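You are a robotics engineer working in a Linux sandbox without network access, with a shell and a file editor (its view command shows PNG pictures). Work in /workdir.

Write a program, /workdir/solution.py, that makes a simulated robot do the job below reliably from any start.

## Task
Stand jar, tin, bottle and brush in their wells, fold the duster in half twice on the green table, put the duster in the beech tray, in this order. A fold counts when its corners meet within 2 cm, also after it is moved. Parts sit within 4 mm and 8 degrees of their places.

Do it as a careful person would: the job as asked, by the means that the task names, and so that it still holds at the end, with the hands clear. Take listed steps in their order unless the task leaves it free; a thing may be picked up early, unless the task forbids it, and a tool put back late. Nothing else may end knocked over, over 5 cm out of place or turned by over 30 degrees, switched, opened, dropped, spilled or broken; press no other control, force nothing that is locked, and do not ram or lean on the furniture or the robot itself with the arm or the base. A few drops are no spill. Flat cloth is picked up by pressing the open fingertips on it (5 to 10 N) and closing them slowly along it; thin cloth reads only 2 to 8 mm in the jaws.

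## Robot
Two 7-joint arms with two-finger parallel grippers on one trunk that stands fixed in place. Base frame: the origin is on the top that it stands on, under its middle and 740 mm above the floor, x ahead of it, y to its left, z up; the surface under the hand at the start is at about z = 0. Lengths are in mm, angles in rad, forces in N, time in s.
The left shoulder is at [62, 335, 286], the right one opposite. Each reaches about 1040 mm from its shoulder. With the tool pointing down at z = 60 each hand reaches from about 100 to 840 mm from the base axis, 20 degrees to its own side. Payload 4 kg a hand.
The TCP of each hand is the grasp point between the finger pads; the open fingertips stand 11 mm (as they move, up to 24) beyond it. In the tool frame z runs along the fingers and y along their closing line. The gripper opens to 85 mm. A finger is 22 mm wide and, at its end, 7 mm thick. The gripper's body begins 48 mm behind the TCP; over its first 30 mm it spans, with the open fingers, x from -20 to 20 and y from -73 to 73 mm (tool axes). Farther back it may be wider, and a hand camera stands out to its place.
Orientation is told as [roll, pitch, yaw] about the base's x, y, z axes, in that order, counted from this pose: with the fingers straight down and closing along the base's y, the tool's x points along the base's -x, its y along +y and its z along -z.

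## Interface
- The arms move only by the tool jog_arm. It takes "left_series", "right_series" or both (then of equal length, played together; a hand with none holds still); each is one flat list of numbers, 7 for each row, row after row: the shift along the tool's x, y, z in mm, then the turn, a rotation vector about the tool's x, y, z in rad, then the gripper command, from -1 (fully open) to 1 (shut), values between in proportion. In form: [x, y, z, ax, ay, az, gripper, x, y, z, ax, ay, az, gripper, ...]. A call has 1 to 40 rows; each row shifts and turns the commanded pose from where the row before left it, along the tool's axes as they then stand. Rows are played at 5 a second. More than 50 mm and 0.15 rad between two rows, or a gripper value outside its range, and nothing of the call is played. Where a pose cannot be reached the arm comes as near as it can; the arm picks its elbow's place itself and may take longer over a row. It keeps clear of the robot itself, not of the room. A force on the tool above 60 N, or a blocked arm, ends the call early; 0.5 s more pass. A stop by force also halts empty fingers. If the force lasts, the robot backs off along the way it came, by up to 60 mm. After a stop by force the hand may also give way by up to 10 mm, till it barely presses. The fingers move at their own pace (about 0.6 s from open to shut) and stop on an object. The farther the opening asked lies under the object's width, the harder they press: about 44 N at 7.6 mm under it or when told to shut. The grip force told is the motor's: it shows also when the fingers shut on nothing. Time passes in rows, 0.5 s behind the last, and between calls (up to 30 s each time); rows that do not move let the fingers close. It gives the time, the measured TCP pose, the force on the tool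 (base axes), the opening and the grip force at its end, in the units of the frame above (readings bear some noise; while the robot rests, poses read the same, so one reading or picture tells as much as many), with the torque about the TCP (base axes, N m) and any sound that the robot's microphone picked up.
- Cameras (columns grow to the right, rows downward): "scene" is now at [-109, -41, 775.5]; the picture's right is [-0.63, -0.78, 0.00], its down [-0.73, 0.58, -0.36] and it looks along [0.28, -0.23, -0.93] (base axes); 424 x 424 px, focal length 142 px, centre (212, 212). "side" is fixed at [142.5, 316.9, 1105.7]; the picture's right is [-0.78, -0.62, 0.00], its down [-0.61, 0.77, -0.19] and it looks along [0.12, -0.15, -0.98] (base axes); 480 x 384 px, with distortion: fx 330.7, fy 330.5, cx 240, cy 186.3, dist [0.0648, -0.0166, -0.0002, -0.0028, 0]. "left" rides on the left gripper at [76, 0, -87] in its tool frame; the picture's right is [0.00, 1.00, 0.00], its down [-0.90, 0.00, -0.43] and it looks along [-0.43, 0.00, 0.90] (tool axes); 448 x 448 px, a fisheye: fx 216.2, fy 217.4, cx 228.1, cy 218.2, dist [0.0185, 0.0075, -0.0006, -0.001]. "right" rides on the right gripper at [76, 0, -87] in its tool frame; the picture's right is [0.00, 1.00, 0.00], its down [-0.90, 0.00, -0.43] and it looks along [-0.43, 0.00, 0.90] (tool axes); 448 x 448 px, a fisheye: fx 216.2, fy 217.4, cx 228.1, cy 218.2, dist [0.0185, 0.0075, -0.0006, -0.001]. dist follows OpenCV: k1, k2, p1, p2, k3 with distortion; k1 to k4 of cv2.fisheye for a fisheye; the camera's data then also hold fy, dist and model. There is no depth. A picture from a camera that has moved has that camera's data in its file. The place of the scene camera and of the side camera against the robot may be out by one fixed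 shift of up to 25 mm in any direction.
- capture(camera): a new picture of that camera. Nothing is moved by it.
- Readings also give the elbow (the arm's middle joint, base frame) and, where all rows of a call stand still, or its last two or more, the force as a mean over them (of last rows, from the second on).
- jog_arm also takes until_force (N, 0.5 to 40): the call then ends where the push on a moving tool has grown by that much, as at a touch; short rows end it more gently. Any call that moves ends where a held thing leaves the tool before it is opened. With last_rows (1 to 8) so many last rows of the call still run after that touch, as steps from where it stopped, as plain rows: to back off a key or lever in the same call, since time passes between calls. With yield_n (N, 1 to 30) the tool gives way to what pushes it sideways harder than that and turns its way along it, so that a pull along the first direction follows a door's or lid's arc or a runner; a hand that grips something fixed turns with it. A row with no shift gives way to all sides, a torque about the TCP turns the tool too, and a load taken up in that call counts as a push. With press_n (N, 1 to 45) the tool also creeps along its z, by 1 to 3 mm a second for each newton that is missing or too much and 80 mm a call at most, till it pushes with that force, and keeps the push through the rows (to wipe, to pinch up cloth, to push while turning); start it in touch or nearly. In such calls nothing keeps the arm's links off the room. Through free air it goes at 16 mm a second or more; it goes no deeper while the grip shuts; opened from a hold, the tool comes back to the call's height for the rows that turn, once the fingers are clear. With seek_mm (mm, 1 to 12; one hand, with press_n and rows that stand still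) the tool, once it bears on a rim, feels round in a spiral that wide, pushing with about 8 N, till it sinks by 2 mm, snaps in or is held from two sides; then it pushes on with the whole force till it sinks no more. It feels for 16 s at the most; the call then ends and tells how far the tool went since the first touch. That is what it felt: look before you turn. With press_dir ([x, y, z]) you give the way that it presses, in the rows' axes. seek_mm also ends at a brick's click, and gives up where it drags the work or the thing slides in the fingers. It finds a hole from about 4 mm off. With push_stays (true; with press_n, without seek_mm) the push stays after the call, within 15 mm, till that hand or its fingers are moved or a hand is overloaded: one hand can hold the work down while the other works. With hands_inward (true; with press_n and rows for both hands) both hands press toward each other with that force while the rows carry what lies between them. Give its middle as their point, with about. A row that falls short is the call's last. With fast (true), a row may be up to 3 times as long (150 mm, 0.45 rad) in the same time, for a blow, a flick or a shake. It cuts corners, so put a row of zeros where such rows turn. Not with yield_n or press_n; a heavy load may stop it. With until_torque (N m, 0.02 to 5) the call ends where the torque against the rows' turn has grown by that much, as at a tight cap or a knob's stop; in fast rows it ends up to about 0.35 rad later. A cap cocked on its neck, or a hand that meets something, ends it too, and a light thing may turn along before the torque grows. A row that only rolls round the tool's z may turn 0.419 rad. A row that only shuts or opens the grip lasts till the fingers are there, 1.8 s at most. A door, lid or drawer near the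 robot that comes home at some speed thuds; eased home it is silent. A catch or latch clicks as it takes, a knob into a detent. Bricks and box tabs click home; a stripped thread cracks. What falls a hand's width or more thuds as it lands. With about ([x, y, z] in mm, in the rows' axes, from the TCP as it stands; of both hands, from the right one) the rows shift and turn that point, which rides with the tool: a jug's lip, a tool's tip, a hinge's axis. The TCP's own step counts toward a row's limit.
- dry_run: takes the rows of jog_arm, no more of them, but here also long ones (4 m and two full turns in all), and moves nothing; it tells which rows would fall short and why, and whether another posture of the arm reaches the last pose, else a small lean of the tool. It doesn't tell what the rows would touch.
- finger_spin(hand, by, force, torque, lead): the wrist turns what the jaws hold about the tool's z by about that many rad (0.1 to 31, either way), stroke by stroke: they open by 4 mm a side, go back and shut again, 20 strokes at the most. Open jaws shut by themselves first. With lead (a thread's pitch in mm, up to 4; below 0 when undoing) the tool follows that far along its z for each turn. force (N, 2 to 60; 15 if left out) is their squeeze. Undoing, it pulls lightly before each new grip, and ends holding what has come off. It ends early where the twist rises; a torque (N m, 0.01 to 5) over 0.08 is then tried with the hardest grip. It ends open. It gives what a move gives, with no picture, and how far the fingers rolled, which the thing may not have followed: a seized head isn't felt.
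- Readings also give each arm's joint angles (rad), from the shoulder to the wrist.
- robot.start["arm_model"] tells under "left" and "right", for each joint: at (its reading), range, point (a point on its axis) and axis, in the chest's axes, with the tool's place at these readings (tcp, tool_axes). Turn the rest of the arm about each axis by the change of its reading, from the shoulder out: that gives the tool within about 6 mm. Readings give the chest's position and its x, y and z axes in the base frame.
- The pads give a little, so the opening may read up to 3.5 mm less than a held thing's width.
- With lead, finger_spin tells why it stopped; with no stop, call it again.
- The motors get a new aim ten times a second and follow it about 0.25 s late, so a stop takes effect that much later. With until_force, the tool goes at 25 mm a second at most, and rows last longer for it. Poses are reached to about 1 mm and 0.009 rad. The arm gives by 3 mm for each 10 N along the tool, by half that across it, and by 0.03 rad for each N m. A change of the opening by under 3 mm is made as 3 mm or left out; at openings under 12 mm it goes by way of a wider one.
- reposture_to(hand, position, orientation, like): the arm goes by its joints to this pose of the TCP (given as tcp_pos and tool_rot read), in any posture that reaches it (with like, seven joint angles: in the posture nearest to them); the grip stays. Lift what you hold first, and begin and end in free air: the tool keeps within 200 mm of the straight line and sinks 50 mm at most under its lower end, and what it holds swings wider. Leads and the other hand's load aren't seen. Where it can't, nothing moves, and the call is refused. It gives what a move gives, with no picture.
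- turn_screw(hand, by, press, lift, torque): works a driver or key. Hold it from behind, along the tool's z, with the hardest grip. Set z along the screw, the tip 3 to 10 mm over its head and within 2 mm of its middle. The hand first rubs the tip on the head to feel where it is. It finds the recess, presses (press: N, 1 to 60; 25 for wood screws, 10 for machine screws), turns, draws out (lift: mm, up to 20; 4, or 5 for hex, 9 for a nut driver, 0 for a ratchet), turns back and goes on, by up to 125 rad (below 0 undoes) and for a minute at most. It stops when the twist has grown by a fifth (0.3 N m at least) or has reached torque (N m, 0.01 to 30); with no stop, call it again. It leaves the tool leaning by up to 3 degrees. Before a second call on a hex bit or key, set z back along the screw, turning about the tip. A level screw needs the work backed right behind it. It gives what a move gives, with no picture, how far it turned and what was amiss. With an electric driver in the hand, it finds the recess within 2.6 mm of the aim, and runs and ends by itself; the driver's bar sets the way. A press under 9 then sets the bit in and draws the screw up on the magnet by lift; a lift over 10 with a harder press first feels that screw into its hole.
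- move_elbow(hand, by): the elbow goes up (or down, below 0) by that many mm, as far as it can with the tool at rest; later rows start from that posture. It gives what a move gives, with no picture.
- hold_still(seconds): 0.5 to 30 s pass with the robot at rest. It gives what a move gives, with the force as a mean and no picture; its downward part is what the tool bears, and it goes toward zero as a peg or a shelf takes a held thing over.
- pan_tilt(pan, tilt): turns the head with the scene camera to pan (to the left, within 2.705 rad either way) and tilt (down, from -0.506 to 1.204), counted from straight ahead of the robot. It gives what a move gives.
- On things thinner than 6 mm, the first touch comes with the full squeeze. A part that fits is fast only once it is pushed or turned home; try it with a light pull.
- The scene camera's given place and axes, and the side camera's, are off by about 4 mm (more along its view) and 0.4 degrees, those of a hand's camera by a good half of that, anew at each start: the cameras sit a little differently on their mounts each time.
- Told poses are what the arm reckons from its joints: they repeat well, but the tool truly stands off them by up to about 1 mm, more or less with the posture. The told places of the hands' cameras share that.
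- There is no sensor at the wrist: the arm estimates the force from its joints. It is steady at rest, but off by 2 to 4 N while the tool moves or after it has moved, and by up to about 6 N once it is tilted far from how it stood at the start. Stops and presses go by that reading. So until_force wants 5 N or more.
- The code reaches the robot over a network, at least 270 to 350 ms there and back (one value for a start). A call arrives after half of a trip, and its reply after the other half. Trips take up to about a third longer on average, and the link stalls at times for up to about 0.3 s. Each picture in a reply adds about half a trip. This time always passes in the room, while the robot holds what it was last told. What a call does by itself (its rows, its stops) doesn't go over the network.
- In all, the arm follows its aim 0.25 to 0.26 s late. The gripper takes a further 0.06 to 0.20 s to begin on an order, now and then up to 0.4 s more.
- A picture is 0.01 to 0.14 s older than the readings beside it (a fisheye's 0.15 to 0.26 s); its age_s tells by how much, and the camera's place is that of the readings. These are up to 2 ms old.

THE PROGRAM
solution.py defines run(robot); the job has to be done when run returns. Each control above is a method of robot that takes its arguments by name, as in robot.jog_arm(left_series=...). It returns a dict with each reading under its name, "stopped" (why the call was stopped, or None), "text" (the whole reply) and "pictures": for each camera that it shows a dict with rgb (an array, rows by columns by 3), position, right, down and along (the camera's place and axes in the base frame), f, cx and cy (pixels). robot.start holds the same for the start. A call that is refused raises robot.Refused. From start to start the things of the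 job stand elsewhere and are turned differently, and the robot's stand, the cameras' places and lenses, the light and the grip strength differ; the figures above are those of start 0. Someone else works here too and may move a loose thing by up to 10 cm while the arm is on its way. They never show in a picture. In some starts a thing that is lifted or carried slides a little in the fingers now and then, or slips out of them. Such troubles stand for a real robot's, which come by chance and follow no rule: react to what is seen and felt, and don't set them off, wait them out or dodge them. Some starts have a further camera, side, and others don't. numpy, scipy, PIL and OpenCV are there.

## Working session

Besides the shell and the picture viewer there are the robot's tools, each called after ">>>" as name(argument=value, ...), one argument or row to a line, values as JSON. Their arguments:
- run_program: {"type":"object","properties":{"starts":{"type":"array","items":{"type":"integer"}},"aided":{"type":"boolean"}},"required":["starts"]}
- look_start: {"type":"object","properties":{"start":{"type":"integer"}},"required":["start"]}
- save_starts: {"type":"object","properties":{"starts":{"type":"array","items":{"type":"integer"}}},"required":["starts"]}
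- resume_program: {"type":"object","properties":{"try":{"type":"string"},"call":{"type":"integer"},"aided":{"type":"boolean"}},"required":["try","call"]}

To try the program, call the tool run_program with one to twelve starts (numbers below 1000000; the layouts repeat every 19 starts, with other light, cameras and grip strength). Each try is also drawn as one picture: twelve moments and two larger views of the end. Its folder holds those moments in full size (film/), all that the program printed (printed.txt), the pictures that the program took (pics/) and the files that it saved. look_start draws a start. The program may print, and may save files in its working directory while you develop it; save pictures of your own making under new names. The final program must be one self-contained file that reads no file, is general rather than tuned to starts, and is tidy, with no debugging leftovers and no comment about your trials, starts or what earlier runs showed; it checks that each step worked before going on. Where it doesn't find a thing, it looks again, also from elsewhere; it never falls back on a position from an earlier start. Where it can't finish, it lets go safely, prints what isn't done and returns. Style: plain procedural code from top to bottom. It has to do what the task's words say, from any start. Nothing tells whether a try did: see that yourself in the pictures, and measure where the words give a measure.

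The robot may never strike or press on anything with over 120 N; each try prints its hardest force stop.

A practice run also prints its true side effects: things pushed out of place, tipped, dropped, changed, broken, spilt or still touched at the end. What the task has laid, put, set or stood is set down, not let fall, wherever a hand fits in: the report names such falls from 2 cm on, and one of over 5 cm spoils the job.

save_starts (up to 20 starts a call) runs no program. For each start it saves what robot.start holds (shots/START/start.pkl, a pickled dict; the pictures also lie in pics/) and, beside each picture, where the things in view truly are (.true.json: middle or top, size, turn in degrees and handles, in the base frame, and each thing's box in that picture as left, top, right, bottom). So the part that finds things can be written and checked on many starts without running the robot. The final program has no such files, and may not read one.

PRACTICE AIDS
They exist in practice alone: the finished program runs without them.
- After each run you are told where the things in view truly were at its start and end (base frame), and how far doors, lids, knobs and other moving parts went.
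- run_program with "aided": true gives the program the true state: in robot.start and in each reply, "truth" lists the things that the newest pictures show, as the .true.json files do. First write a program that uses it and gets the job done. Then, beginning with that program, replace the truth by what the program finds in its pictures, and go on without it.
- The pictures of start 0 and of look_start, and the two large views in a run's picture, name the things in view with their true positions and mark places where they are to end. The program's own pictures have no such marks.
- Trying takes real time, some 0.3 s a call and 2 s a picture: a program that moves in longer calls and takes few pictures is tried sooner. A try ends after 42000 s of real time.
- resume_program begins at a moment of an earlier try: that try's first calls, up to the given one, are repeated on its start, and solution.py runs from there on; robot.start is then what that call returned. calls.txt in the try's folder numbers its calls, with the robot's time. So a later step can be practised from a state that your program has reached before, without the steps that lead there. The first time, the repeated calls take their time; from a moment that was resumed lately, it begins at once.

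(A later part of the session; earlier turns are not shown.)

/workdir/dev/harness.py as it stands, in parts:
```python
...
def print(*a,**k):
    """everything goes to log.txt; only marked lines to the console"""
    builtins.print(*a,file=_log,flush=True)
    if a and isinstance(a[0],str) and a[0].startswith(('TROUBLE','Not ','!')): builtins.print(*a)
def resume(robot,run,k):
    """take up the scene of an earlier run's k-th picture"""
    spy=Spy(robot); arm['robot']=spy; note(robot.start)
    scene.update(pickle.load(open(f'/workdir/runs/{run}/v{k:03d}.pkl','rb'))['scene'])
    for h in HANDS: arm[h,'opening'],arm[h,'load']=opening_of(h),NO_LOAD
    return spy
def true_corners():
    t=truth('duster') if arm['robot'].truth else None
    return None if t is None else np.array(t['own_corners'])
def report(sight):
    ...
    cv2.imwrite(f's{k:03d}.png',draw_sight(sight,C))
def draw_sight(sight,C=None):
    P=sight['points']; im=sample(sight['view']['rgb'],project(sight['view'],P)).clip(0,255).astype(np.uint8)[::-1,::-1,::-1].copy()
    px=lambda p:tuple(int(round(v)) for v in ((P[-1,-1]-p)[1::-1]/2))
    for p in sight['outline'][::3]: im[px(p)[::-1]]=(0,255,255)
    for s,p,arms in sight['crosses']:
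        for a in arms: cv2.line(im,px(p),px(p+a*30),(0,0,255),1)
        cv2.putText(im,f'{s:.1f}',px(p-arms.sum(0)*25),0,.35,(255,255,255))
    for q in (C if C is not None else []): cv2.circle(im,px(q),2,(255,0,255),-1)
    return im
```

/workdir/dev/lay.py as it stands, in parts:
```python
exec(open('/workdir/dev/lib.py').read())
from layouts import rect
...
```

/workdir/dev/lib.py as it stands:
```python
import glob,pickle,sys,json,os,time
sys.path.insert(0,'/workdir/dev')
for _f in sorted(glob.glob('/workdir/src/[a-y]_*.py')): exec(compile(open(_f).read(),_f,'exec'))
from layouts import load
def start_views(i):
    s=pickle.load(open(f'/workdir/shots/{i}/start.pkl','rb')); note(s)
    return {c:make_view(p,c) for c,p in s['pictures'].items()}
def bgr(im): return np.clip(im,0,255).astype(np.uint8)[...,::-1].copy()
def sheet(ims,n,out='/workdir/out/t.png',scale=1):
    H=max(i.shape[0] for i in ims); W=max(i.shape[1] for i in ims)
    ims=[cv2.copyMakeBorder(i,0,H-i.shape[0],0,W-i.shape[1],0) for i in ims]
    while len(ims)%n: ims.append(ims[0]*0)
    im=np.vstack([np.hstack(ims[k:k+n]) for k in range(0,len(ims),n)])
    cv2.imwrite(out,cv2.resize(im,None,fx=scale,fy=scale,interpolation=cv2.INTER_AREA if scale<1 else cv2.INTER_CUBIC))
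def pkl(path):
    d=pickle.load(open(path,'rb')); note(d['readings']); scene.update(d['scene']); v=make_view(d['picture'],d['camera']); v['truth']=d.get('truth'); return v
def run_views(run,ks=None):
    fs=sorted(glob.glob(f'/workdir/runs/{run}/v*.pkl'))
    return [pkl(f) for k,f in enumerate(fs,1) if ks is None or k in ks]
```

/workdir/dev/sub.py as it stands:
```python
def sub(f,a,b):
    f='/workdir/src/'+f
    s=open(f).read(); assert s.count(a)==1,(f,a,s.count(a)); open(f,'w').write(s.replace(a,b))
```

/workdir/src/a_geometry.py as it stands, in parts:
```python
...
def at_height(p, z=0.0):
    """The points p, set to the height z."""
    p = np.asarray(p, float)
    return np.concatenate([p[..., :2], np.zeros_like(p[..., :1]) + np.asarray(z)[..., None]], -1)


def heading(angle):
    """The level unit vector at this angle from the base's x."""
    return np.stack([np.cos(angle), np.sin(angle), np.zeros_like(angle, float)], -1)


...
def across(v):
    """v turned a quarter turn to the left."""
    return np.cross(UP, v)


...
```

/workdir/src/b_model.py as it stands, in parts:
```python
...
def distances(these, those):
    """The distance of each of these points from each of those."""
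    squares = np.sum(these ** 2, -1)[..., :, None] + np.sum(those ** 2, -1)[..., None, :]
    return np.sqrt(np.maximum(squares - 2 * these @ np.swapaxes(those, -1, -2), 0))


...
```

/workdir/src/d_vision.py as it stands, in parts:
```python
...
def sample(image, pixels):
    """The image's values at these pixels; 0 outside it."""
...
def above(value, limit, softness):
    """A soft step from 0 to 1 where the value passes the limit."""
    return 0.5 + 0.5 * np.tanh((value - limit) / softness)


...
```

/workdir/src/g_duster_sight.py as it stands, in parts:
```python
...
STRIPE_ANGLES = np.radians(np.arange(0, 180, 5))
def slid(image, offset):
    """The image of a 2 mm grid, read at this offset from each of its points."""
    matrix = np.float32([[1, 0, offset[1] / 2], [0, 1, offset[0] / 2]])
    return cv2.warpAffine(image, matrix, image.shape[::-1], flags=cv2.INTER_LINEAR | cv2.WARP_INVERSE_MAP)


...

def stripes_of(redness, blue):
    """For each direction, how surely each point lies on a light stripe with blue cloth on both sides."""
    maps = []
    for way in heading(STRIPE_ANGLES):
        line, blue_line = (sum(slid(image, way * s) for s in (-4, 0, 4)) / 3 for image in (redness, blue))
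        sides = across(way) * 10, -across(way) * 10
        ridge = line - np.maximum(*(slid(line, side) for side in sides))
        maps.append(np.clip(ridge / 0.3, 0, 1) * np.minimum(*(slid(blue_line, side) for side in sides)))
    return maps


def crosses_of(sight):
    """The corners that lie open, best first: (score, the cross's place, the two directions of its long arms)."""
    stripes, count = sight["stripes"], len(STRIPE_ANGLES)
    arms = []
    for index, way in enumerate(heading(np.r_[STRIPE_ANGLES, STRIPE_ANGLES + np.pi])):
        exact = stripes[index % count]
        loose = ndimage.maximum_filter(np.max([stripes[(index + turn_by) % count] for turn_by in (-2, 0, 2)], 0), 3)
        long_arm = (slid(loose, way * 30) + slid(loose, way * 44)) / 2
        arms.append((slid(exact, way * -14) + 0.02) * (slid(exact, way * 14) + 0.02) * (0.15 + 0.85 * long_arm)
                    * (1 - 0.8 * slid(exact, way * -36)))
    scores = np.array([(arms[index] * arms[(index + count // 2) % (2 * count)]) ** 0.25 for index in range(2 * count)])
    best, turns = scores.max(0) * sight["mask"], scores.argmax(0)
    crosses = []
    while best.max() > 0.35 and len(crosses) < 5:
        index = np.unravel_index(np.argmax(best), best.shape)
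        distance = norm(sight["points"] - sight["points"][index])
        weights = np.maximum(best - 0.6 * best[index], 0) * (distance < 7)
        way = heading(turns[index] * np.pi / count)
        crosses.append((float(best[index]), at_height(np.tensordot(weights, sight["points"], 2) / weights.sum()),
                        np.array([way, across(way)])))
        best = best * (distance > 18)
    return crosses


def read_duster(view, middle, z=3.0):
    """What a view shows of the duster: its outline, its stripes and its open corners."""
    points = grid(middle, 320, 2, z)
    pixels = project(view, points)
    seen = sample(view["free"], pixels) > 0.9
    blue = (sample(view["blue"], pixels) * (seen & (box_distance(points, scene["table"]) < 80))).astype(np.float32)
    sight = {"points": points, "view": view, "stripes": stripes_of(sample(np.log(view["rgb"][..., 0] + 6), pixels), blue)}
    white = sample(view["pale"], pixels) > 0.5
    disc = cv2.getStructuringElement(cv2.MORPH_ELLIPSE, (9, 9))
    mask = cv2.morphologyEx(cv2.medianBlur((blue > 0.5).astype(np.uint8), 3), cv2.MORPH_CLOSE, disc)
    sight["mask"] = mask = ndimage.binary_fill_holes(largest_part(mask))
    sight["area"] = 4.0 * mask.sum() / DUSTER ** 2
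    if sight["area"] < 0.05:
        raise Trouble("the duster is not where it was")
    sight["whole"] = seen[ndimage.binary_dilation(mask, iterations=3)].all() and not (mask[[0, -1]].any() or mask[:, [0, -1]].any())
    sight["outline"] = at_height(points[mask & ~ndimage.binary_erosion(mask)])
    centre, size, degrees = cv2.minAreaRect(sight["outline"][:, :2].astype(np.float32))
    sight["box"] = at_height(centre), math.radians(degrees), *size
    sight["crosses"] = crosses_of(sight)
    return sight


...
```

```bash
cd /workdir; for s in 2 11 7; do echo "=== $s"; grep -v '^holder\|^mount\|^well\|^down\|^over' runs/031_start$s/log.txt | cut -c1-170 | tail -16; done
```

```text
=== 2
near tin 0.06 0.95 [ 5.1 -4.9  0. ]
Looking again: the tin is not where it was.
top tin 0.92 1.29 [ 382.6 -168.    19. ] [ 0.63 -0.77  0.  ]
plan tin right 0.11 None [ 0.51 -0.62  0.  ]
near tin 0.06 0.96 [ 3.8 -4.1  0. ]
Looking again: the tin is not where it was.
top tin 0.9 1.25 [ 382.  -168.2   19. ] [ 0.64 -0.77  0.  ]
plan tin right 0.1 None [ 0.51 -0.62  0.  ]
near tin 0.06 0.96 [ 5.3 -5.1  0. ]
Looking again: the tin is not where it was.
top tin 0.9 1.26 [ 382.  -168.2   19. ] [ 0.64 -0.77  0.  ]
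plan tin right 0.1 None [ 0.51 -0.62  0.  ]
near tin 0.05 0.95 [ 5.2 -4.8  0. ]
Looking again: the tin is not where it was.
TROUBLE not all four things could be stood in their wells
   == end call 247 sim 762.5 wall 783
=== 11
Looking again: the tray is not in view.
Looking again: the tray is not in view.
Looking again: the tray is not in view.
Looking again: the tray is not in view.
Looking again: the tray is not in view.
Looking again: the tray is not in view.
Looking again: the tray is not in view.
Looking again: the tray is not in view.
Looking again: the tray is not in view.
TROUBLE not all four things could be stood in their wells
   == end call 109 sim 322.6 wall 408
=== 7
plan brush right 1.28 None [-0. -0.  0.]
near brush 0.74 1.23 [ 0.8 -0.4  0. ]
held brush 21.8 29.2
stood 1.1
top brush 0.76 1.71 [304.9 253.8  45. ] [0. 0. 1.]
plan brush right 1.28 None [-0. -0.  0.]
near brush 0.74 1.21 [ 1.2 -0.1  0. ]
held brush 21.8 29.3
stood -0.0
top brush 0.76 1.69 [304.1 253.9  45. ] [0. 0. 1.]
plan brush right 1.28 None [-0. -0.  0.]
near brush 0.73 1.21 [ 0.8 -0.   0. ]
held brush 21.8 29.2
stood -0.4
TROUBLE not all four things could be stood in their wells
   == end call 336 sim 712.3 wall 733
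```

```bash
cd /workdir; cat > dev/sights.py <<'E'
exec(open('/workdir/dev/lib.py').read())
ims=[]; n=int(sys.argv[1]); sc=float(sys.argv[2])
for run in sys.argv[3:]:
    fs=sorted(glob.glob(f'runs/{run}/s[0-9]*.png'))[:2*n]
    row=[cv2.imread(f)[40:280,40:280] for f in fs]
    for im,f in zip(row,fs): cv2.putText(im,run.split('start')[1]+' '+f[-7:-4],(2,12),0,.45,(255,255,255))
    while len(row)%n: row.append(np.zeros((240,240,3),np.uint8))
    ims+=row
sheet(ims,n,scale=sc)
E
python dev/sights.py 6 1 031_start0 031_start3 031_start5; grep -A200 '== items' runs/031_start0/log.txt | grep -v '^holder\|true\|^mount' | cut -c1-150 | head -50
```

```text
   == items call 131 sim 347.8 wall 430
sight v041 t=352 area 0.17 whole True []
hang left 0.2 [476. 528.   0.] -> [[437.0, -35.0, 474.0], [350.0, 460.0, 11.0]]
pressed {'left': -1.0} [[-2.4, -3.6, 9.1]]
shut [(8.1, 9.5)]
lifted [7.5]
   [140] jog_arm t=377.2 ['stopped in row 6 (left hand): the held thing left the tool; the commanded pose is now the measured one']
Looking again: the left hand was stopped on its way: stopped in row 6 (left hand): the held thing left the tool; the commanded pose is now the measure
sight v046 t=406 area 0.22 whole True [(0.87, [568.0, 358.0]), (0.68, [545.0, 304.0]), (0.67, [459.0, 330.0]), (0.62, [462.0, 304.0]), (0.58, [475.0, 
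square [ 25.  82.  59. 113.] [119.  89.]
Looking again: no hand can get at the duster.
sight v051 t=433 area 0.22 whole True [(0.87, [568.0, 358.0]), (0.68, [462.0, 304.0]), (0.63, [459.0, 328.0]), (0.61, [545.0, 305.0]), (0.59, [456.0, 
square [ 25.  83.  58. 113.] [119.  89.]
Looking again: no hand can get at the duster.
sight v056 t=462 area 0.22 whole True [(0.87, [568.0, 358.0]), (0.72, [545.0, 305.0]), (0.63, [462.0, 304.0]), (0.62, [460.0, 330.0]), (0.57, [457.0, 
square [ 26.  83.  58. 112.] [119.  89.]
Looking again: no hand can get at the duster.
sight v061 t=491 area 0.22 whole True [(0.86, [568.0, 359.0]), (0.74, [474.0, 340.0]), (0.67, [453.0, 291.0]), (0.64, [544.0, 305.0]), (0.63, [458.0, 
square [53. 92. 59. 96.] [133.  78.]
Looking again: no hand can get at the duster.
sight v066 t=520 area 0.22 whole True [(0.81, [568.0, 359.0]), (0.65, [475.0, 340.0]), (0.64, [462.0, 305.0]), (0.64, [457.0, 274.0]), (0.61, [544.0, 
square [ 38.  31. 140.  95.] [119.  68.]
Looking again: no hand can get at the duster.
sight v071 t=550 area 0.22 whole True [(0.87, [568.0, 359.0]), (0.65, [545.0, 306.0]), (0.6, [462.0, 305.0]), (0.57, [459.0, 330.0]), (0.56, [475.0, 3
square [ 25.  82.  58. 113.] [119.  89.]
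Looking again: no hand can get at the duster.
sight v076 t=578 area 0.22 whole True [(0.86, [568.0, 358.0]), (0.79, [545.0, 304.0]), (0.69, [462.0, 303.0]), (0.65, [460.0, 329.0]), (0.59, [457.0, 
square [ 25.  82.  59. 112.] [119.  88.]
Looking again: no hand can get at the duster.
sight v081 t=607 area 0.22 whole True [(0.86, [568.0, 359.0]), (0.67, [462.0, 305.0]), (0.63, [544.0, 305.0]), (0.6, [459.0, 329.0]), (0.58, [475.0, 3
square [ 25.  82.  58. 113.] [119.  88.]
Looking again: no hand can get at the duster.
sight v086 t=635 area 0.22 whole True [(0.87, [568.0, 358.0]), (0.71, [545.0, 305.0]), (0.69, [460.0, 330.0]), (0.66, [463.0, 305.0]), (0.61, [456.0, 
square [ 25.  82.  58. 112.] [118.  88.]
Looking again: no hand can get at the duster.
sight v091 t=664 area 0.22 whole True [(0.85, [568.0, 359.0]), (0.63, [462.0, 305.0]), (0.58, [456.0, 275.0]), (0.58, [544.0, 306.0]), (0.56, [459.0, 
square [119.  31.  94.  58.] [ 82. 140.]
Looking again: no hand can get at the duster.
sight v096 t=694 area 0.22 whole True [(0.86, [568.0, 359.0]), (0.72, [459.0, 329.0]), (0.69, [475.0, 340.0]), (0.66, [544.0, 305.0]), (0.65, [454.0, 
square [19. 88. 59. 96.] [113.  78.]
Looking again: no hand can get at the duster.
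TROUBLE the duster could not be spread
   == end call 282 sim 713.4 wall 780
```

View /workdir/out/t.png

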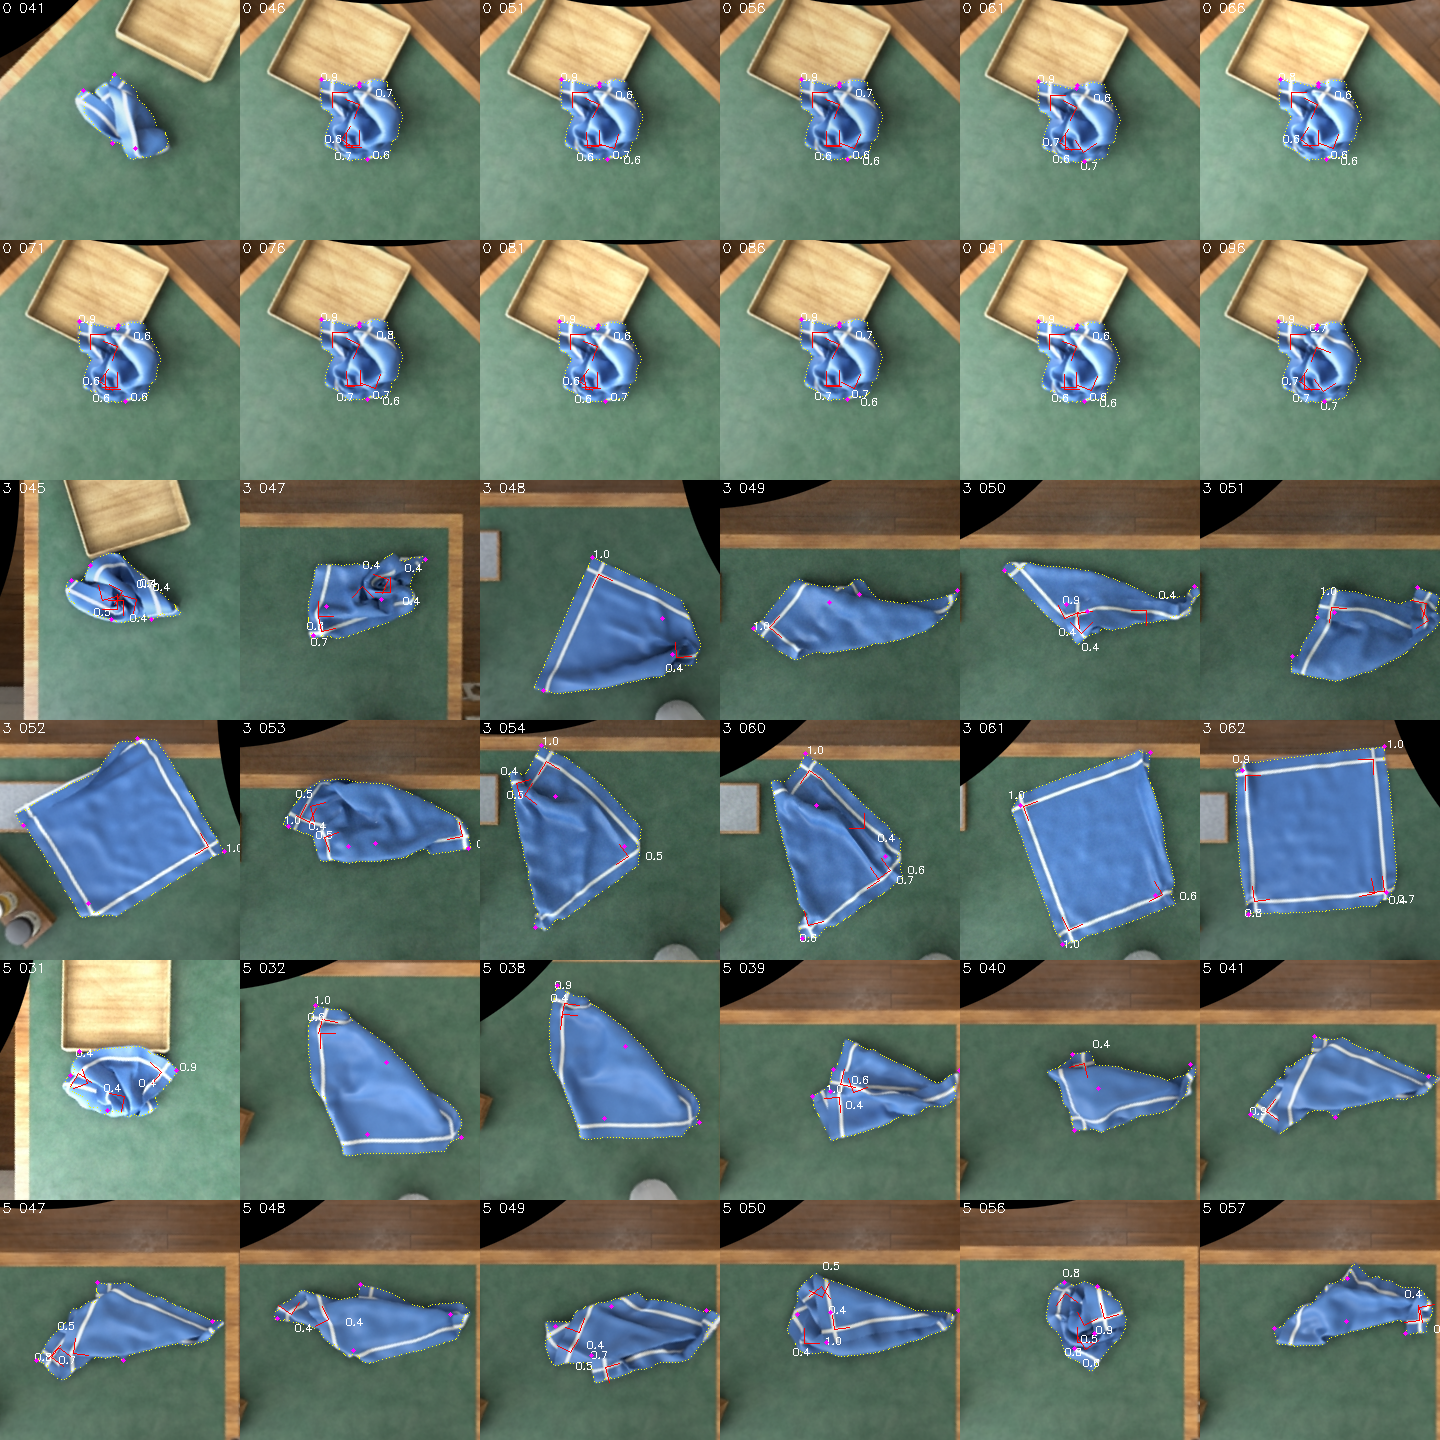

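```bash
cd /workdir; python dev/sights.py 7 0.9 031_start1 031_start9 031_start10 031_start17; for s in 1 3 5 9 10 13 14 17; do echo "== $s"; grep -A400 '== items' runs/031_start$s/log.txt | python -c "
import sys,re
o=''
for l in sys.stdin:
    if l.startswith('sight'): print(o); o=l.split()[1]+' '
    elif l.startswith('hang'): o+=' '.join(l.split()[:3])+' '
    elif l.startswith('pair'): o+=' '.join(l.split()[:2])+' '
    elif l.startswith(('shut','lifted')): o+=l.strip().replace(' ','')+' '
    elif l.startswith('pressed'): o+='F'+str([round(f[2]) for f in eval(l[l.index('[['):])])+' '
    elif l.startswith('Looking'): o+='!!'+l[15:].strip()[-95:-45 if len(l)>100 else None]
    elif 'out of reach' in l: o+='OOR '
print(o)" | cut -c1-150; done
```

```text
== 1

v072 hang right 0.09 F[9] shut[(4.4,7.3)] lifted[4.0] 
v073 pair 2.91 F[7, 12] shut[(2.4,5.3),(10.0,11.4)] lifted[2.4,6.4] 
v074 hang right 0.08 F[7] shut[(2.0,4.4)] lifted[2.0] 
v075 pair 5.87 F[12, 5] shut[(2.0,8.3),(2.4,4.2)] lifted[2.0,2.4] 
v076 pair 0.24 F[6, 7] shut[(2.0,3.4),(2.0,6.1)] lifted[2.0,2.0] 
v077 pair 0.06 F[8, 9] shut[(2.4,5.6),(2.4,3.6)] lifted[2.4,2.4] 
v078 pair 0.06 F[14, 12] shut[(3.2,6.8),(3.2,7.0)] lifted[3.2,3.2] 
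v079 
== 3

v045 hang left 0.63 F[3] shut[(6.3,8.8)] lifted[5.9] 
v047 pair 5.89 F[6, 7] shut[(8.1,7.4),(5.5,6.7)] lifted[3.3,2.2] 
v048 hang right 0.15 F[9] shut[(2.2,5.1)] lifted[2.2] 
v049 hang right 0.15 F[9] shut[(1.9,4.0)] lifted[1.9] 
v050 hang right 0.15 F[12] shut[(1.9,7.9)] lifted[1.9] 
v051 pair 3.76 F[12, 9] shut[(8.1,9.8),(2.2,4.6)] lifted[7.8,2.2] 
v052 hang right 0.15 F[9] shut[(2.2,4.3)] lifted[2.2] 
v053 pair 5.21 F[10, 10] shut[(5.9,7.3),(10.7,4.7)] lifted[1.5,10.7] 
v054 pair 2.34 F[11, 8] shut[(2.2,6.9),(0.0,6.8)] lifted[2.2,0.0] !!the duster is not in the left hand.
v060 pair 1.91 F[12, 8] shut[(3.0,6.8),(3.7,4.1)] lifted[3.0,2.2] 
v061 pair 1.54 F[10, 7] shut[(1.9,6.4),(1.9,5.7)] lifted[1.9,1.9] 
v062 pair 1.13 F[8, 5] shut[(1.9,3.7),(1.5,3.7)] lifted[1.9,1.5] 
== 5

v031 hang left 0.64 F[8] shut[(2.5,5.8)] lifted[2.5] 
v032 hang right 0.13 F[8] shut[(0.0,4.3)] lifted[0.0] !!the duster is not in the right hand.
v038 hang right 0.13 F[8] shut[(2.2,5.7)] lifted[2.2] 
v039 hang right 0.13 F[12] shut[(5.8,7.3)] lifted[2.5] 
v040 hang right 0.13 F[8] shut[(7.2,4.8)] lifted[2.9] 
v041 hang right 0.13 F[3] shut[(0.0,5.1)] lifted[0.0] !!the duster is not in the right hand.
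v047 hang right 0.13 F[9] shut[(2.2,6.7)] lifted[2.2] 
v048 hang right 0.13 F[7] shut[(2.5,4.2)] lifted[2.5] 
v049 hang right 0.14 F[6] shut[(7.2,9.2)] lifted[2.5] 
v050 hang right 0.13 F[12] shut[(5.8,9.7)] lifted[0.7] !! row 17 (right hand): the held thing left the tool
v056 hang right 0.13 F[4] shut[(6.5,5.5)] lifted[2.5] 
v057 hang right 0.13 F[9] shut[(7.9,6.8)] lifted[7.6] 
== 9

v032 hang left 0.27 F[8] shut[(8.1,6.7)] lifted[3.7] 
v033 pair 4.17 F[7, 5] shut[(4.7,5.5),(1.9,2.7)] lifted[4.3,1.9] 
v034 hang left 0.28 F[6] shut[(5.9,4.0)] lifted[3.1] 
v035 hang left 0.27 F[8] shut[(1.2,4.8)] lifted[1.2] 
v036 pair 4.28 F[8, 9] shut[(6.5,8.1),(1.9,7.2)] lifted[4.0,1.9] 
v037 pair 2.73 F[5, 6] shut[(4.0,5.5),(2.5,3.4)] lifted[2.5,2.5] 
v038 pair 0.37 F[5, 6] shut[(2.5,3.3),(1.9,3.8)] lifted[2.5,1.9] 
v039 pair 0.1 F[5, 6] shut[(2.5,2.2),(2.5,3.4)] lifted[2.5,2.5] 
v040 pair 0.19 F[10, 8] shut[(4.0,8.0),(3.1,4.3)] lifted[4.0,3.1] 
v041 
== 10

v039 hang left 0.13 F[12] shut[(7.6,12.2)] lifted[4.9] 
v040 hang right 0.09 F[9] shut[(6.5,7.4)] lifted[3.5] 
v041 pair 3.08 F[2, 0] shut[(3.2,3.4),(7.6,1.3)] lifted[2.7,7.3] !!in row 9 (left hand): the held thing left the tool
v047 hang right 0.09 F[4] shut[(5.9,5.8)] lifted[3.5] 
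v048 hang right 0.09 F[8] shut[(2.4,5.5)] lifted[2.4] 
v049 hang right 0.09 F[8] shut[(2.4,4.6)] lifted[2.4] 
v050 pair 5.89 F[8, 7] shut[(5.1,3.7),(5.7,5.5)] lifted[1.9,1.9] 
v051 pair 0.35 F[7, 7] shut[(2.4,4.4),(1.6,3.3)] lifted[2.4,1.1] OOR !!the duster could not be carried: out of reach.
v057 pair 3.55 F[7, 8] shut[(4.9,4.9),(11.1,6.0)] lifted[4.9,10.8] 
v058 pair 0.79 F[4, 9] shut[(2.4,2.7),(5.1,8.4)] lifted[2.4,1.9] 
v059 pair 0.3 F[9, 6] shut[(1.9,9.8),(6.8,5.2)] lifted[1.9,1.9] 
v060 pair 1.71 F[6, 8] shut[(2.4,4.0),(5.7,5.5)] lifted[2.4,2.4] 
== 13

v031 hang left 0.75 F[6] shut[(4.0,2.6)] lifted[2.4] 
v032 hang right 0.43 F[7] shut[(2.4,3.9)] lifted[2.4] 
v033 hang right 0.42 F[10] shut[(4.0,7.0)] lifted[1.6] 
v034 hang right 0.41 F[8] shut[(5.6,4.9)] lifted[5.1] 
v035 hang right 0.43 F[15] shut[(4.5,12.9)] lifted[2.4] 
v036 hang right 0.44 F[14] shut[(4.0,8.3)] lifted[2.4] 
v037 hang right 0.41 F[12] shut[(6.4,9.5)] lifted[1.9] 
v038 hang right 0.41 F[9] shut[(2.9,6.6)] lifted[2.4] 
v039 pair 7.88 F[3, 2] shut[(4.5,4.4),(2.4,2.4)] lifted[2.4,2.4] 
v040 pair 4.94 F[5, 11] shut[(2.9,5.4),(1.6,7.8)] lifted[2.9,1.6] OOR !!the duster could not be carried: out of reach.
v046 hang right 0.44 F[12] shut[(3.5,10.7)] lifted[3.2] 
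v047 hang right 0.42 F[13] shut[(3.5,9.0)] lifted[3.5] 
== 14

v037 hang left 0.76 F[12] shut[(6.0,11.1)] lifted[2.8] 
v038 pair 7.6 F[0, 3] shut[(2.8,2.8),(4.8,4.3)] lifted[2.4,4.8] OOR OOR !!the duster could not be carried: out of reach.OOR OOR OOR OOR OOR OOR 
v046 hang right 0.7 F[8] shut[(8.0,9.7)] lifted[2.4] 
v047 hang right 0.7 F[1] shut[(2.0,3.1)] lifted[2.0] 
v048 pair 7.71 F[14, 10] shut[(6.0,10.9),(6.0,6.3)] lifted[2.0,3.2] 
v049 hang right 0.76 F[7] shut[(2.0,3.7)] lifted[2.0] 
v050 hang right 0.7 F[11] shut[(4.8,9.6)] lifted[2.4] 
v051 pair 7.61 F[13, 9] shut[(7.6,15.2),(0.0,5.4)] lifted[2.8,0.0] !!the duster is not in the left hand.
v057 hang right 0.7 F[3] shut[(0.0,4.9)] lifted[0.0] !!the duster is not in the right hand.
v063 pair 6.87 F[11, 7] shut[(2.8,11.5),(2.8,5.7)] lifted[2.4,2.8] OOR !!the duster could not be carried: out of reach.OOR OOR OOR 
v069 pair 4.87 F[11, 9] shut[(2.0,8.2),(4.0,5.9)] lifted[2.0,2.4] OOR !!the duster could not be carried: out of reach.OOR 
v077 hang left 0.79 OOR OOR OOR !!the left hand cannot get there.OOR OOR 
== 17

v044 hang left 0.33 F[10] shut[(2.1,5.9)] lifted[2.1] 
v045 hang right 0.1 F[10] shut[(2.1,6.2)] lifted[2.1] 
v046 hang right 0.1 F[10] shut[(2.4,6.6)] lifted[2.4] 
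v047 hang right 0.1 F[10] shut[(2.4,7.2)] lifted[2.4] 
v048 hang right 0.1 F[4] shut[(5.6,4.6)] lifted[3.1] 
v049 hang right 0.1 F[10] shut[(2.1,6.5)] lifted[2.1] 
v050 pair 7.3 F[13, 6] shut[(6.6,12.0),(2.4,6.3)] lifted[5.6,2.4] !!n row 8 (right hand): the held thing left the tool
v056 hang right 0.1 F[4] shut[(3.8,5.8)] lifted[3.5] 
v057 hang right 0.1 F[6] shut[(2.4,8.2)] lifted[2.4] 
v058 hang right 0.1 F[8] shut[(2.4,6.5)] lifted[2.1] 
v059 hang right 0.1 F[3] shut[(5.6,8.0)] lifted[2.4] 
v060 pair 5.04 F[12, 10] shut[(6.3,10.8),(5.6,7.4)] lifted[4.9,0.0] !!the duster is not in the left hand.
```

View /workdir/out/t.png

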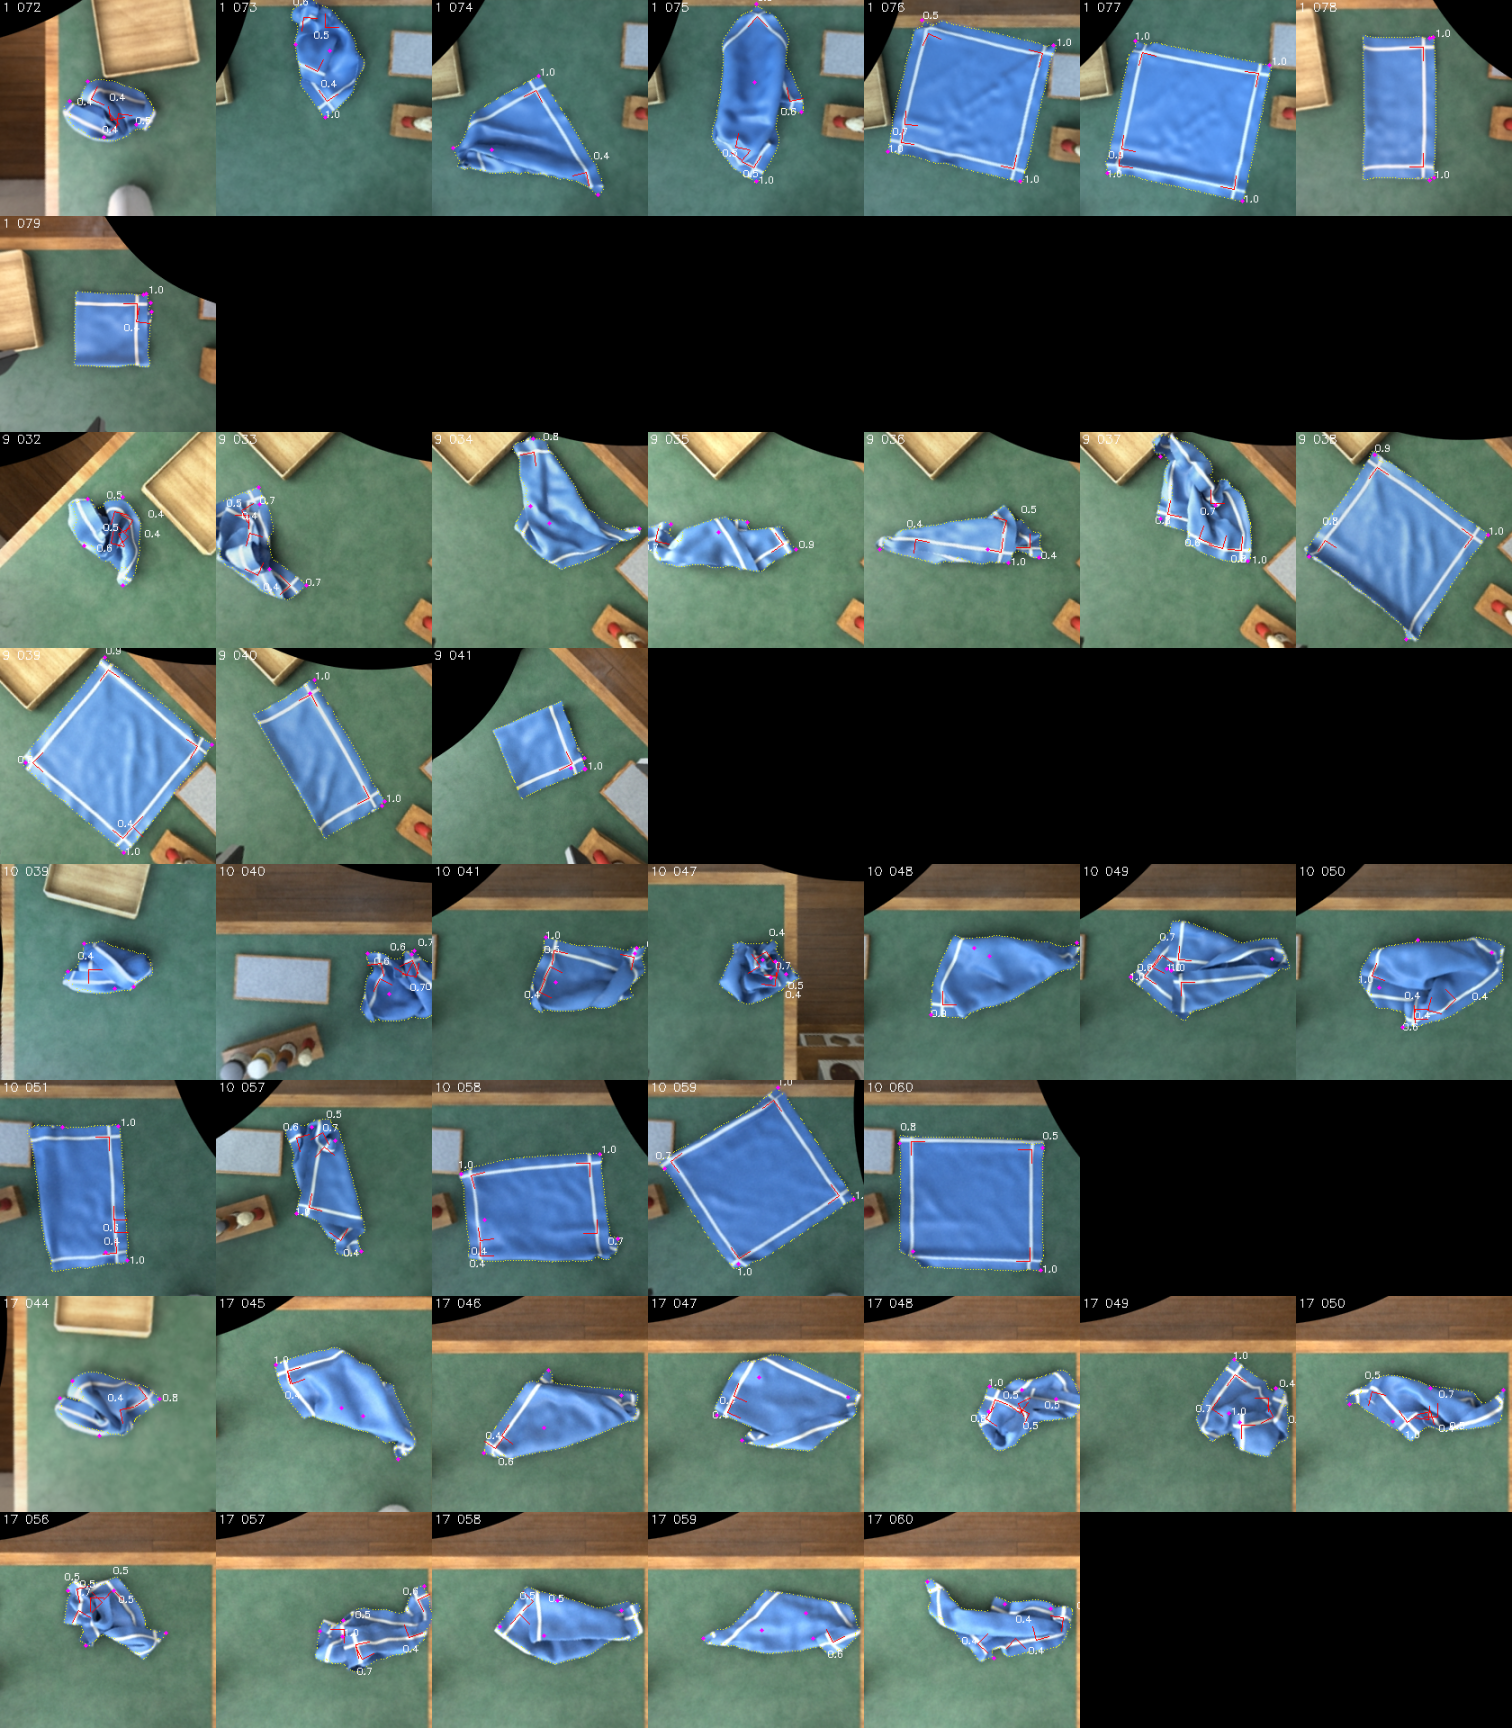

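```bash
cd /workdir; python - <<'E'
exec(open('/workdir/dev/sub.py').read())
s=open('src/g_duster_sight.py').read()
a=s.index('def stripes_of'); b=s.index('def crosses_of')
s=s[:a]+'''def stripes_of(rgb, blue):
    """For each direction, how surely each point lies on a white stripe with blue cloth beside it."""
    red = np.log(rgb[..., 0] + 6)
    warmth = red - np.log(rgb[..., 2] + 6)
    maps = []
    for way in heading(STRIPE_ANGLES):
        lines = [sum(slid(image, way * s) for s in (-4, 0, 4)) / 3 for image in (red, warmth, blue)]
        reds, warmths, blues = ([slid(line, across(way) * s) for s in (-10, 10)] for line in lines)
        maps.append(np.clip((lines[0] - np.maximum(*reds)) / 0.3, 0, 1) * np.maximum(*blues)
                    * np.clip((lines[1] - np.minimum(*warmths) - 0.1) / 0.2, 0, 1) * above(-lines[1], -0.25, 0.05))
    return np.array(maps, np.float32)


def follow_stripe(sight, point, angle):
    """Points along the stripe from this point on, in this direction, 4 mm apart."""
    turns, asides = (a.ravel() for a in np.meshgrid(np.radians([0, -5, 5, -10, 10, -15, 15]), [0, -1, 1]))
    points, last_seen = [point], 0
    while len(points) - last_seen < 6 and len(points) < 85:
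        ways = heading(angle + turns)
        steps = points[-1] + 4 * ways + across(ways) * asides[:, None]
        row, column = np.clip((steps - sight["points"][0, 0])[:, :2].T / 2, 0, len(sight["points"]) - 1)
        layer = np.round((angle + turns) / STRIPE_ANGLES[1]) % len(STRIPE_ANGLES)
        scores = ndimage.map_coordinates(sight["stripes"], [layer, row, column], order=1)
        best = np.argmax(scores - 0.6 * np.abs(turns) - 0.03 * np.abs(asides)) if scores.max() > 0.3 else 0
        points.append(steps[best])
        angle += turns[best] / 2
        if scores[best] > 0.3:
            last_seen = len(points) - 1
    return points[:last_seen + 1]


def traces_of(sight):
    """The visible pieces of stripe, longest first, each as a row of points 4 mm apart."""
    strength = cv2.blur(sight["stripes"].max(0), (3, 3)) * ndimage.binary_dilation(sight["mask"], iterations=3)
    traces = []
    while strength.max() > 0.5 and len(traces) < 30:
        index = np.unravel_index(np.argmax(strength), strength.shape)
        angle = np.angle(np.sum(sight["stripes"][(slice(None), *index)] ** 2 * np.exp(2j * STRIPE_ANGLES))) / 2
        point = at_height(sight["points"][index])
        traces.append(np.array(follow_stripe(sight, point, angle + np.pi)[::-1] + follow_stripe(sight, point, angle)[1:]))
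        strength[distances(at_height(sight["points"][strength > 0]), traces[-1]).min(-1).reshape(-1) < 0] if False else None
        for near in traces[-1]:
            cv2.circle(strength, tuple(int(v) for v in np.round((near - sight["points"][0, 0])[1::-1] / 2)), 4, 0, -1)
    return sorted(traces, key=len, reverse=True)


'''+s[b:]
s=s.replace("        strength[distances(at_height(sight[\"points\"][strength > 0]), traces[-1]).min(-1).reshape(-1) < 0] if False else None\n","")
s=s.replace('''stripes_of(sample(np.log(view["rgb"][..., 0] + 6), pixels), blue)}
    white = sample(view["pale"], pixels) > 0.5
''','''stripes_of(sample(view["rgb"], pixels), blue)}
''')
s=s.replace('''    sight["crosses"] = crosses_of(sight)
''','''    sight["crosses"], sight["traces"] = crosses_of(sight), traces_of(sight)
''')
s=s.replace('best.max() > 0.35','best.max() > 0.5')
open('src/g_duster_sight.py','w').write(s)
h=open('dev/harness.py').read()
h=h.replace("    for s,p,arms in sight['crosses']:\n","""    for k,t in enumerate(sight['traces'][:3]):
        if len(t)>20: cv2.polylines(im,[np.array([px(p) for p in t])],False,((0,160,0),(0,140,255),(0,0,0))[k],1); cv2.putText(im,str(4*len(t)-4),px(t[len(t)//2]),0,.35,(0,255,255))
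    for s,p,arms in sight['crosses']:
""").replace("px(p+a*30)","px(p+a*16)")
open('dev/harness.py','w').write(h)
E
cat >> dev/lib.py <<'E'
_h=open('/workdir/dev/harness.py').read(); exec(_h[_h.index('def draw_sight'):_h.index('# end of shared') if '# end of shared' in _h else None])
def duster_truth(v):
    T=v['truth']; T=T['things'] if isinstance(T,dict) else T
    return [t for t in T if t['name']=='duster'][0]
def old_sight(run,k):
    v=pkl(f'/workdir/runs/{run}/v{k:03d}.pkl'); t=duster_truth(v)
    return read_duster(v,at_height(np.array(t['centre']))),np.array(t['own_corners'])
E
echo '# end of shared' >> dev/harness.py
cat > /tmp/t5.py <<'E'
exec(open('/workdir/dev/lib.py').read())
ims=[]
for st,ks in ((3,(47,48,49,50,51,52,53,54)),(5,(31,32,39,40,41,47,48,50)),(9,(33,34,35,36,37,38,39,40)),(10,(41,48,49,50,51,57,58,60)),(17,(45,46,47,48,49,50,58,59)),(13,(32,33,34,36,37,38,39,40))):
    for k in ks:
        t=time.time(); s,C=old_sight(f'031_start{st}',k); im=draw_sight(s,C)[45:275,45:275].copy(); cv2.putText(im,f'{st} {k}',(2,12),0,.45,(255,255,255)); ims.append(im)
print(time.time()-t)
sheet(ims,8,scale=0.95)
E
python /tmp/t5.py
```

```text
0.4197564125061035
```

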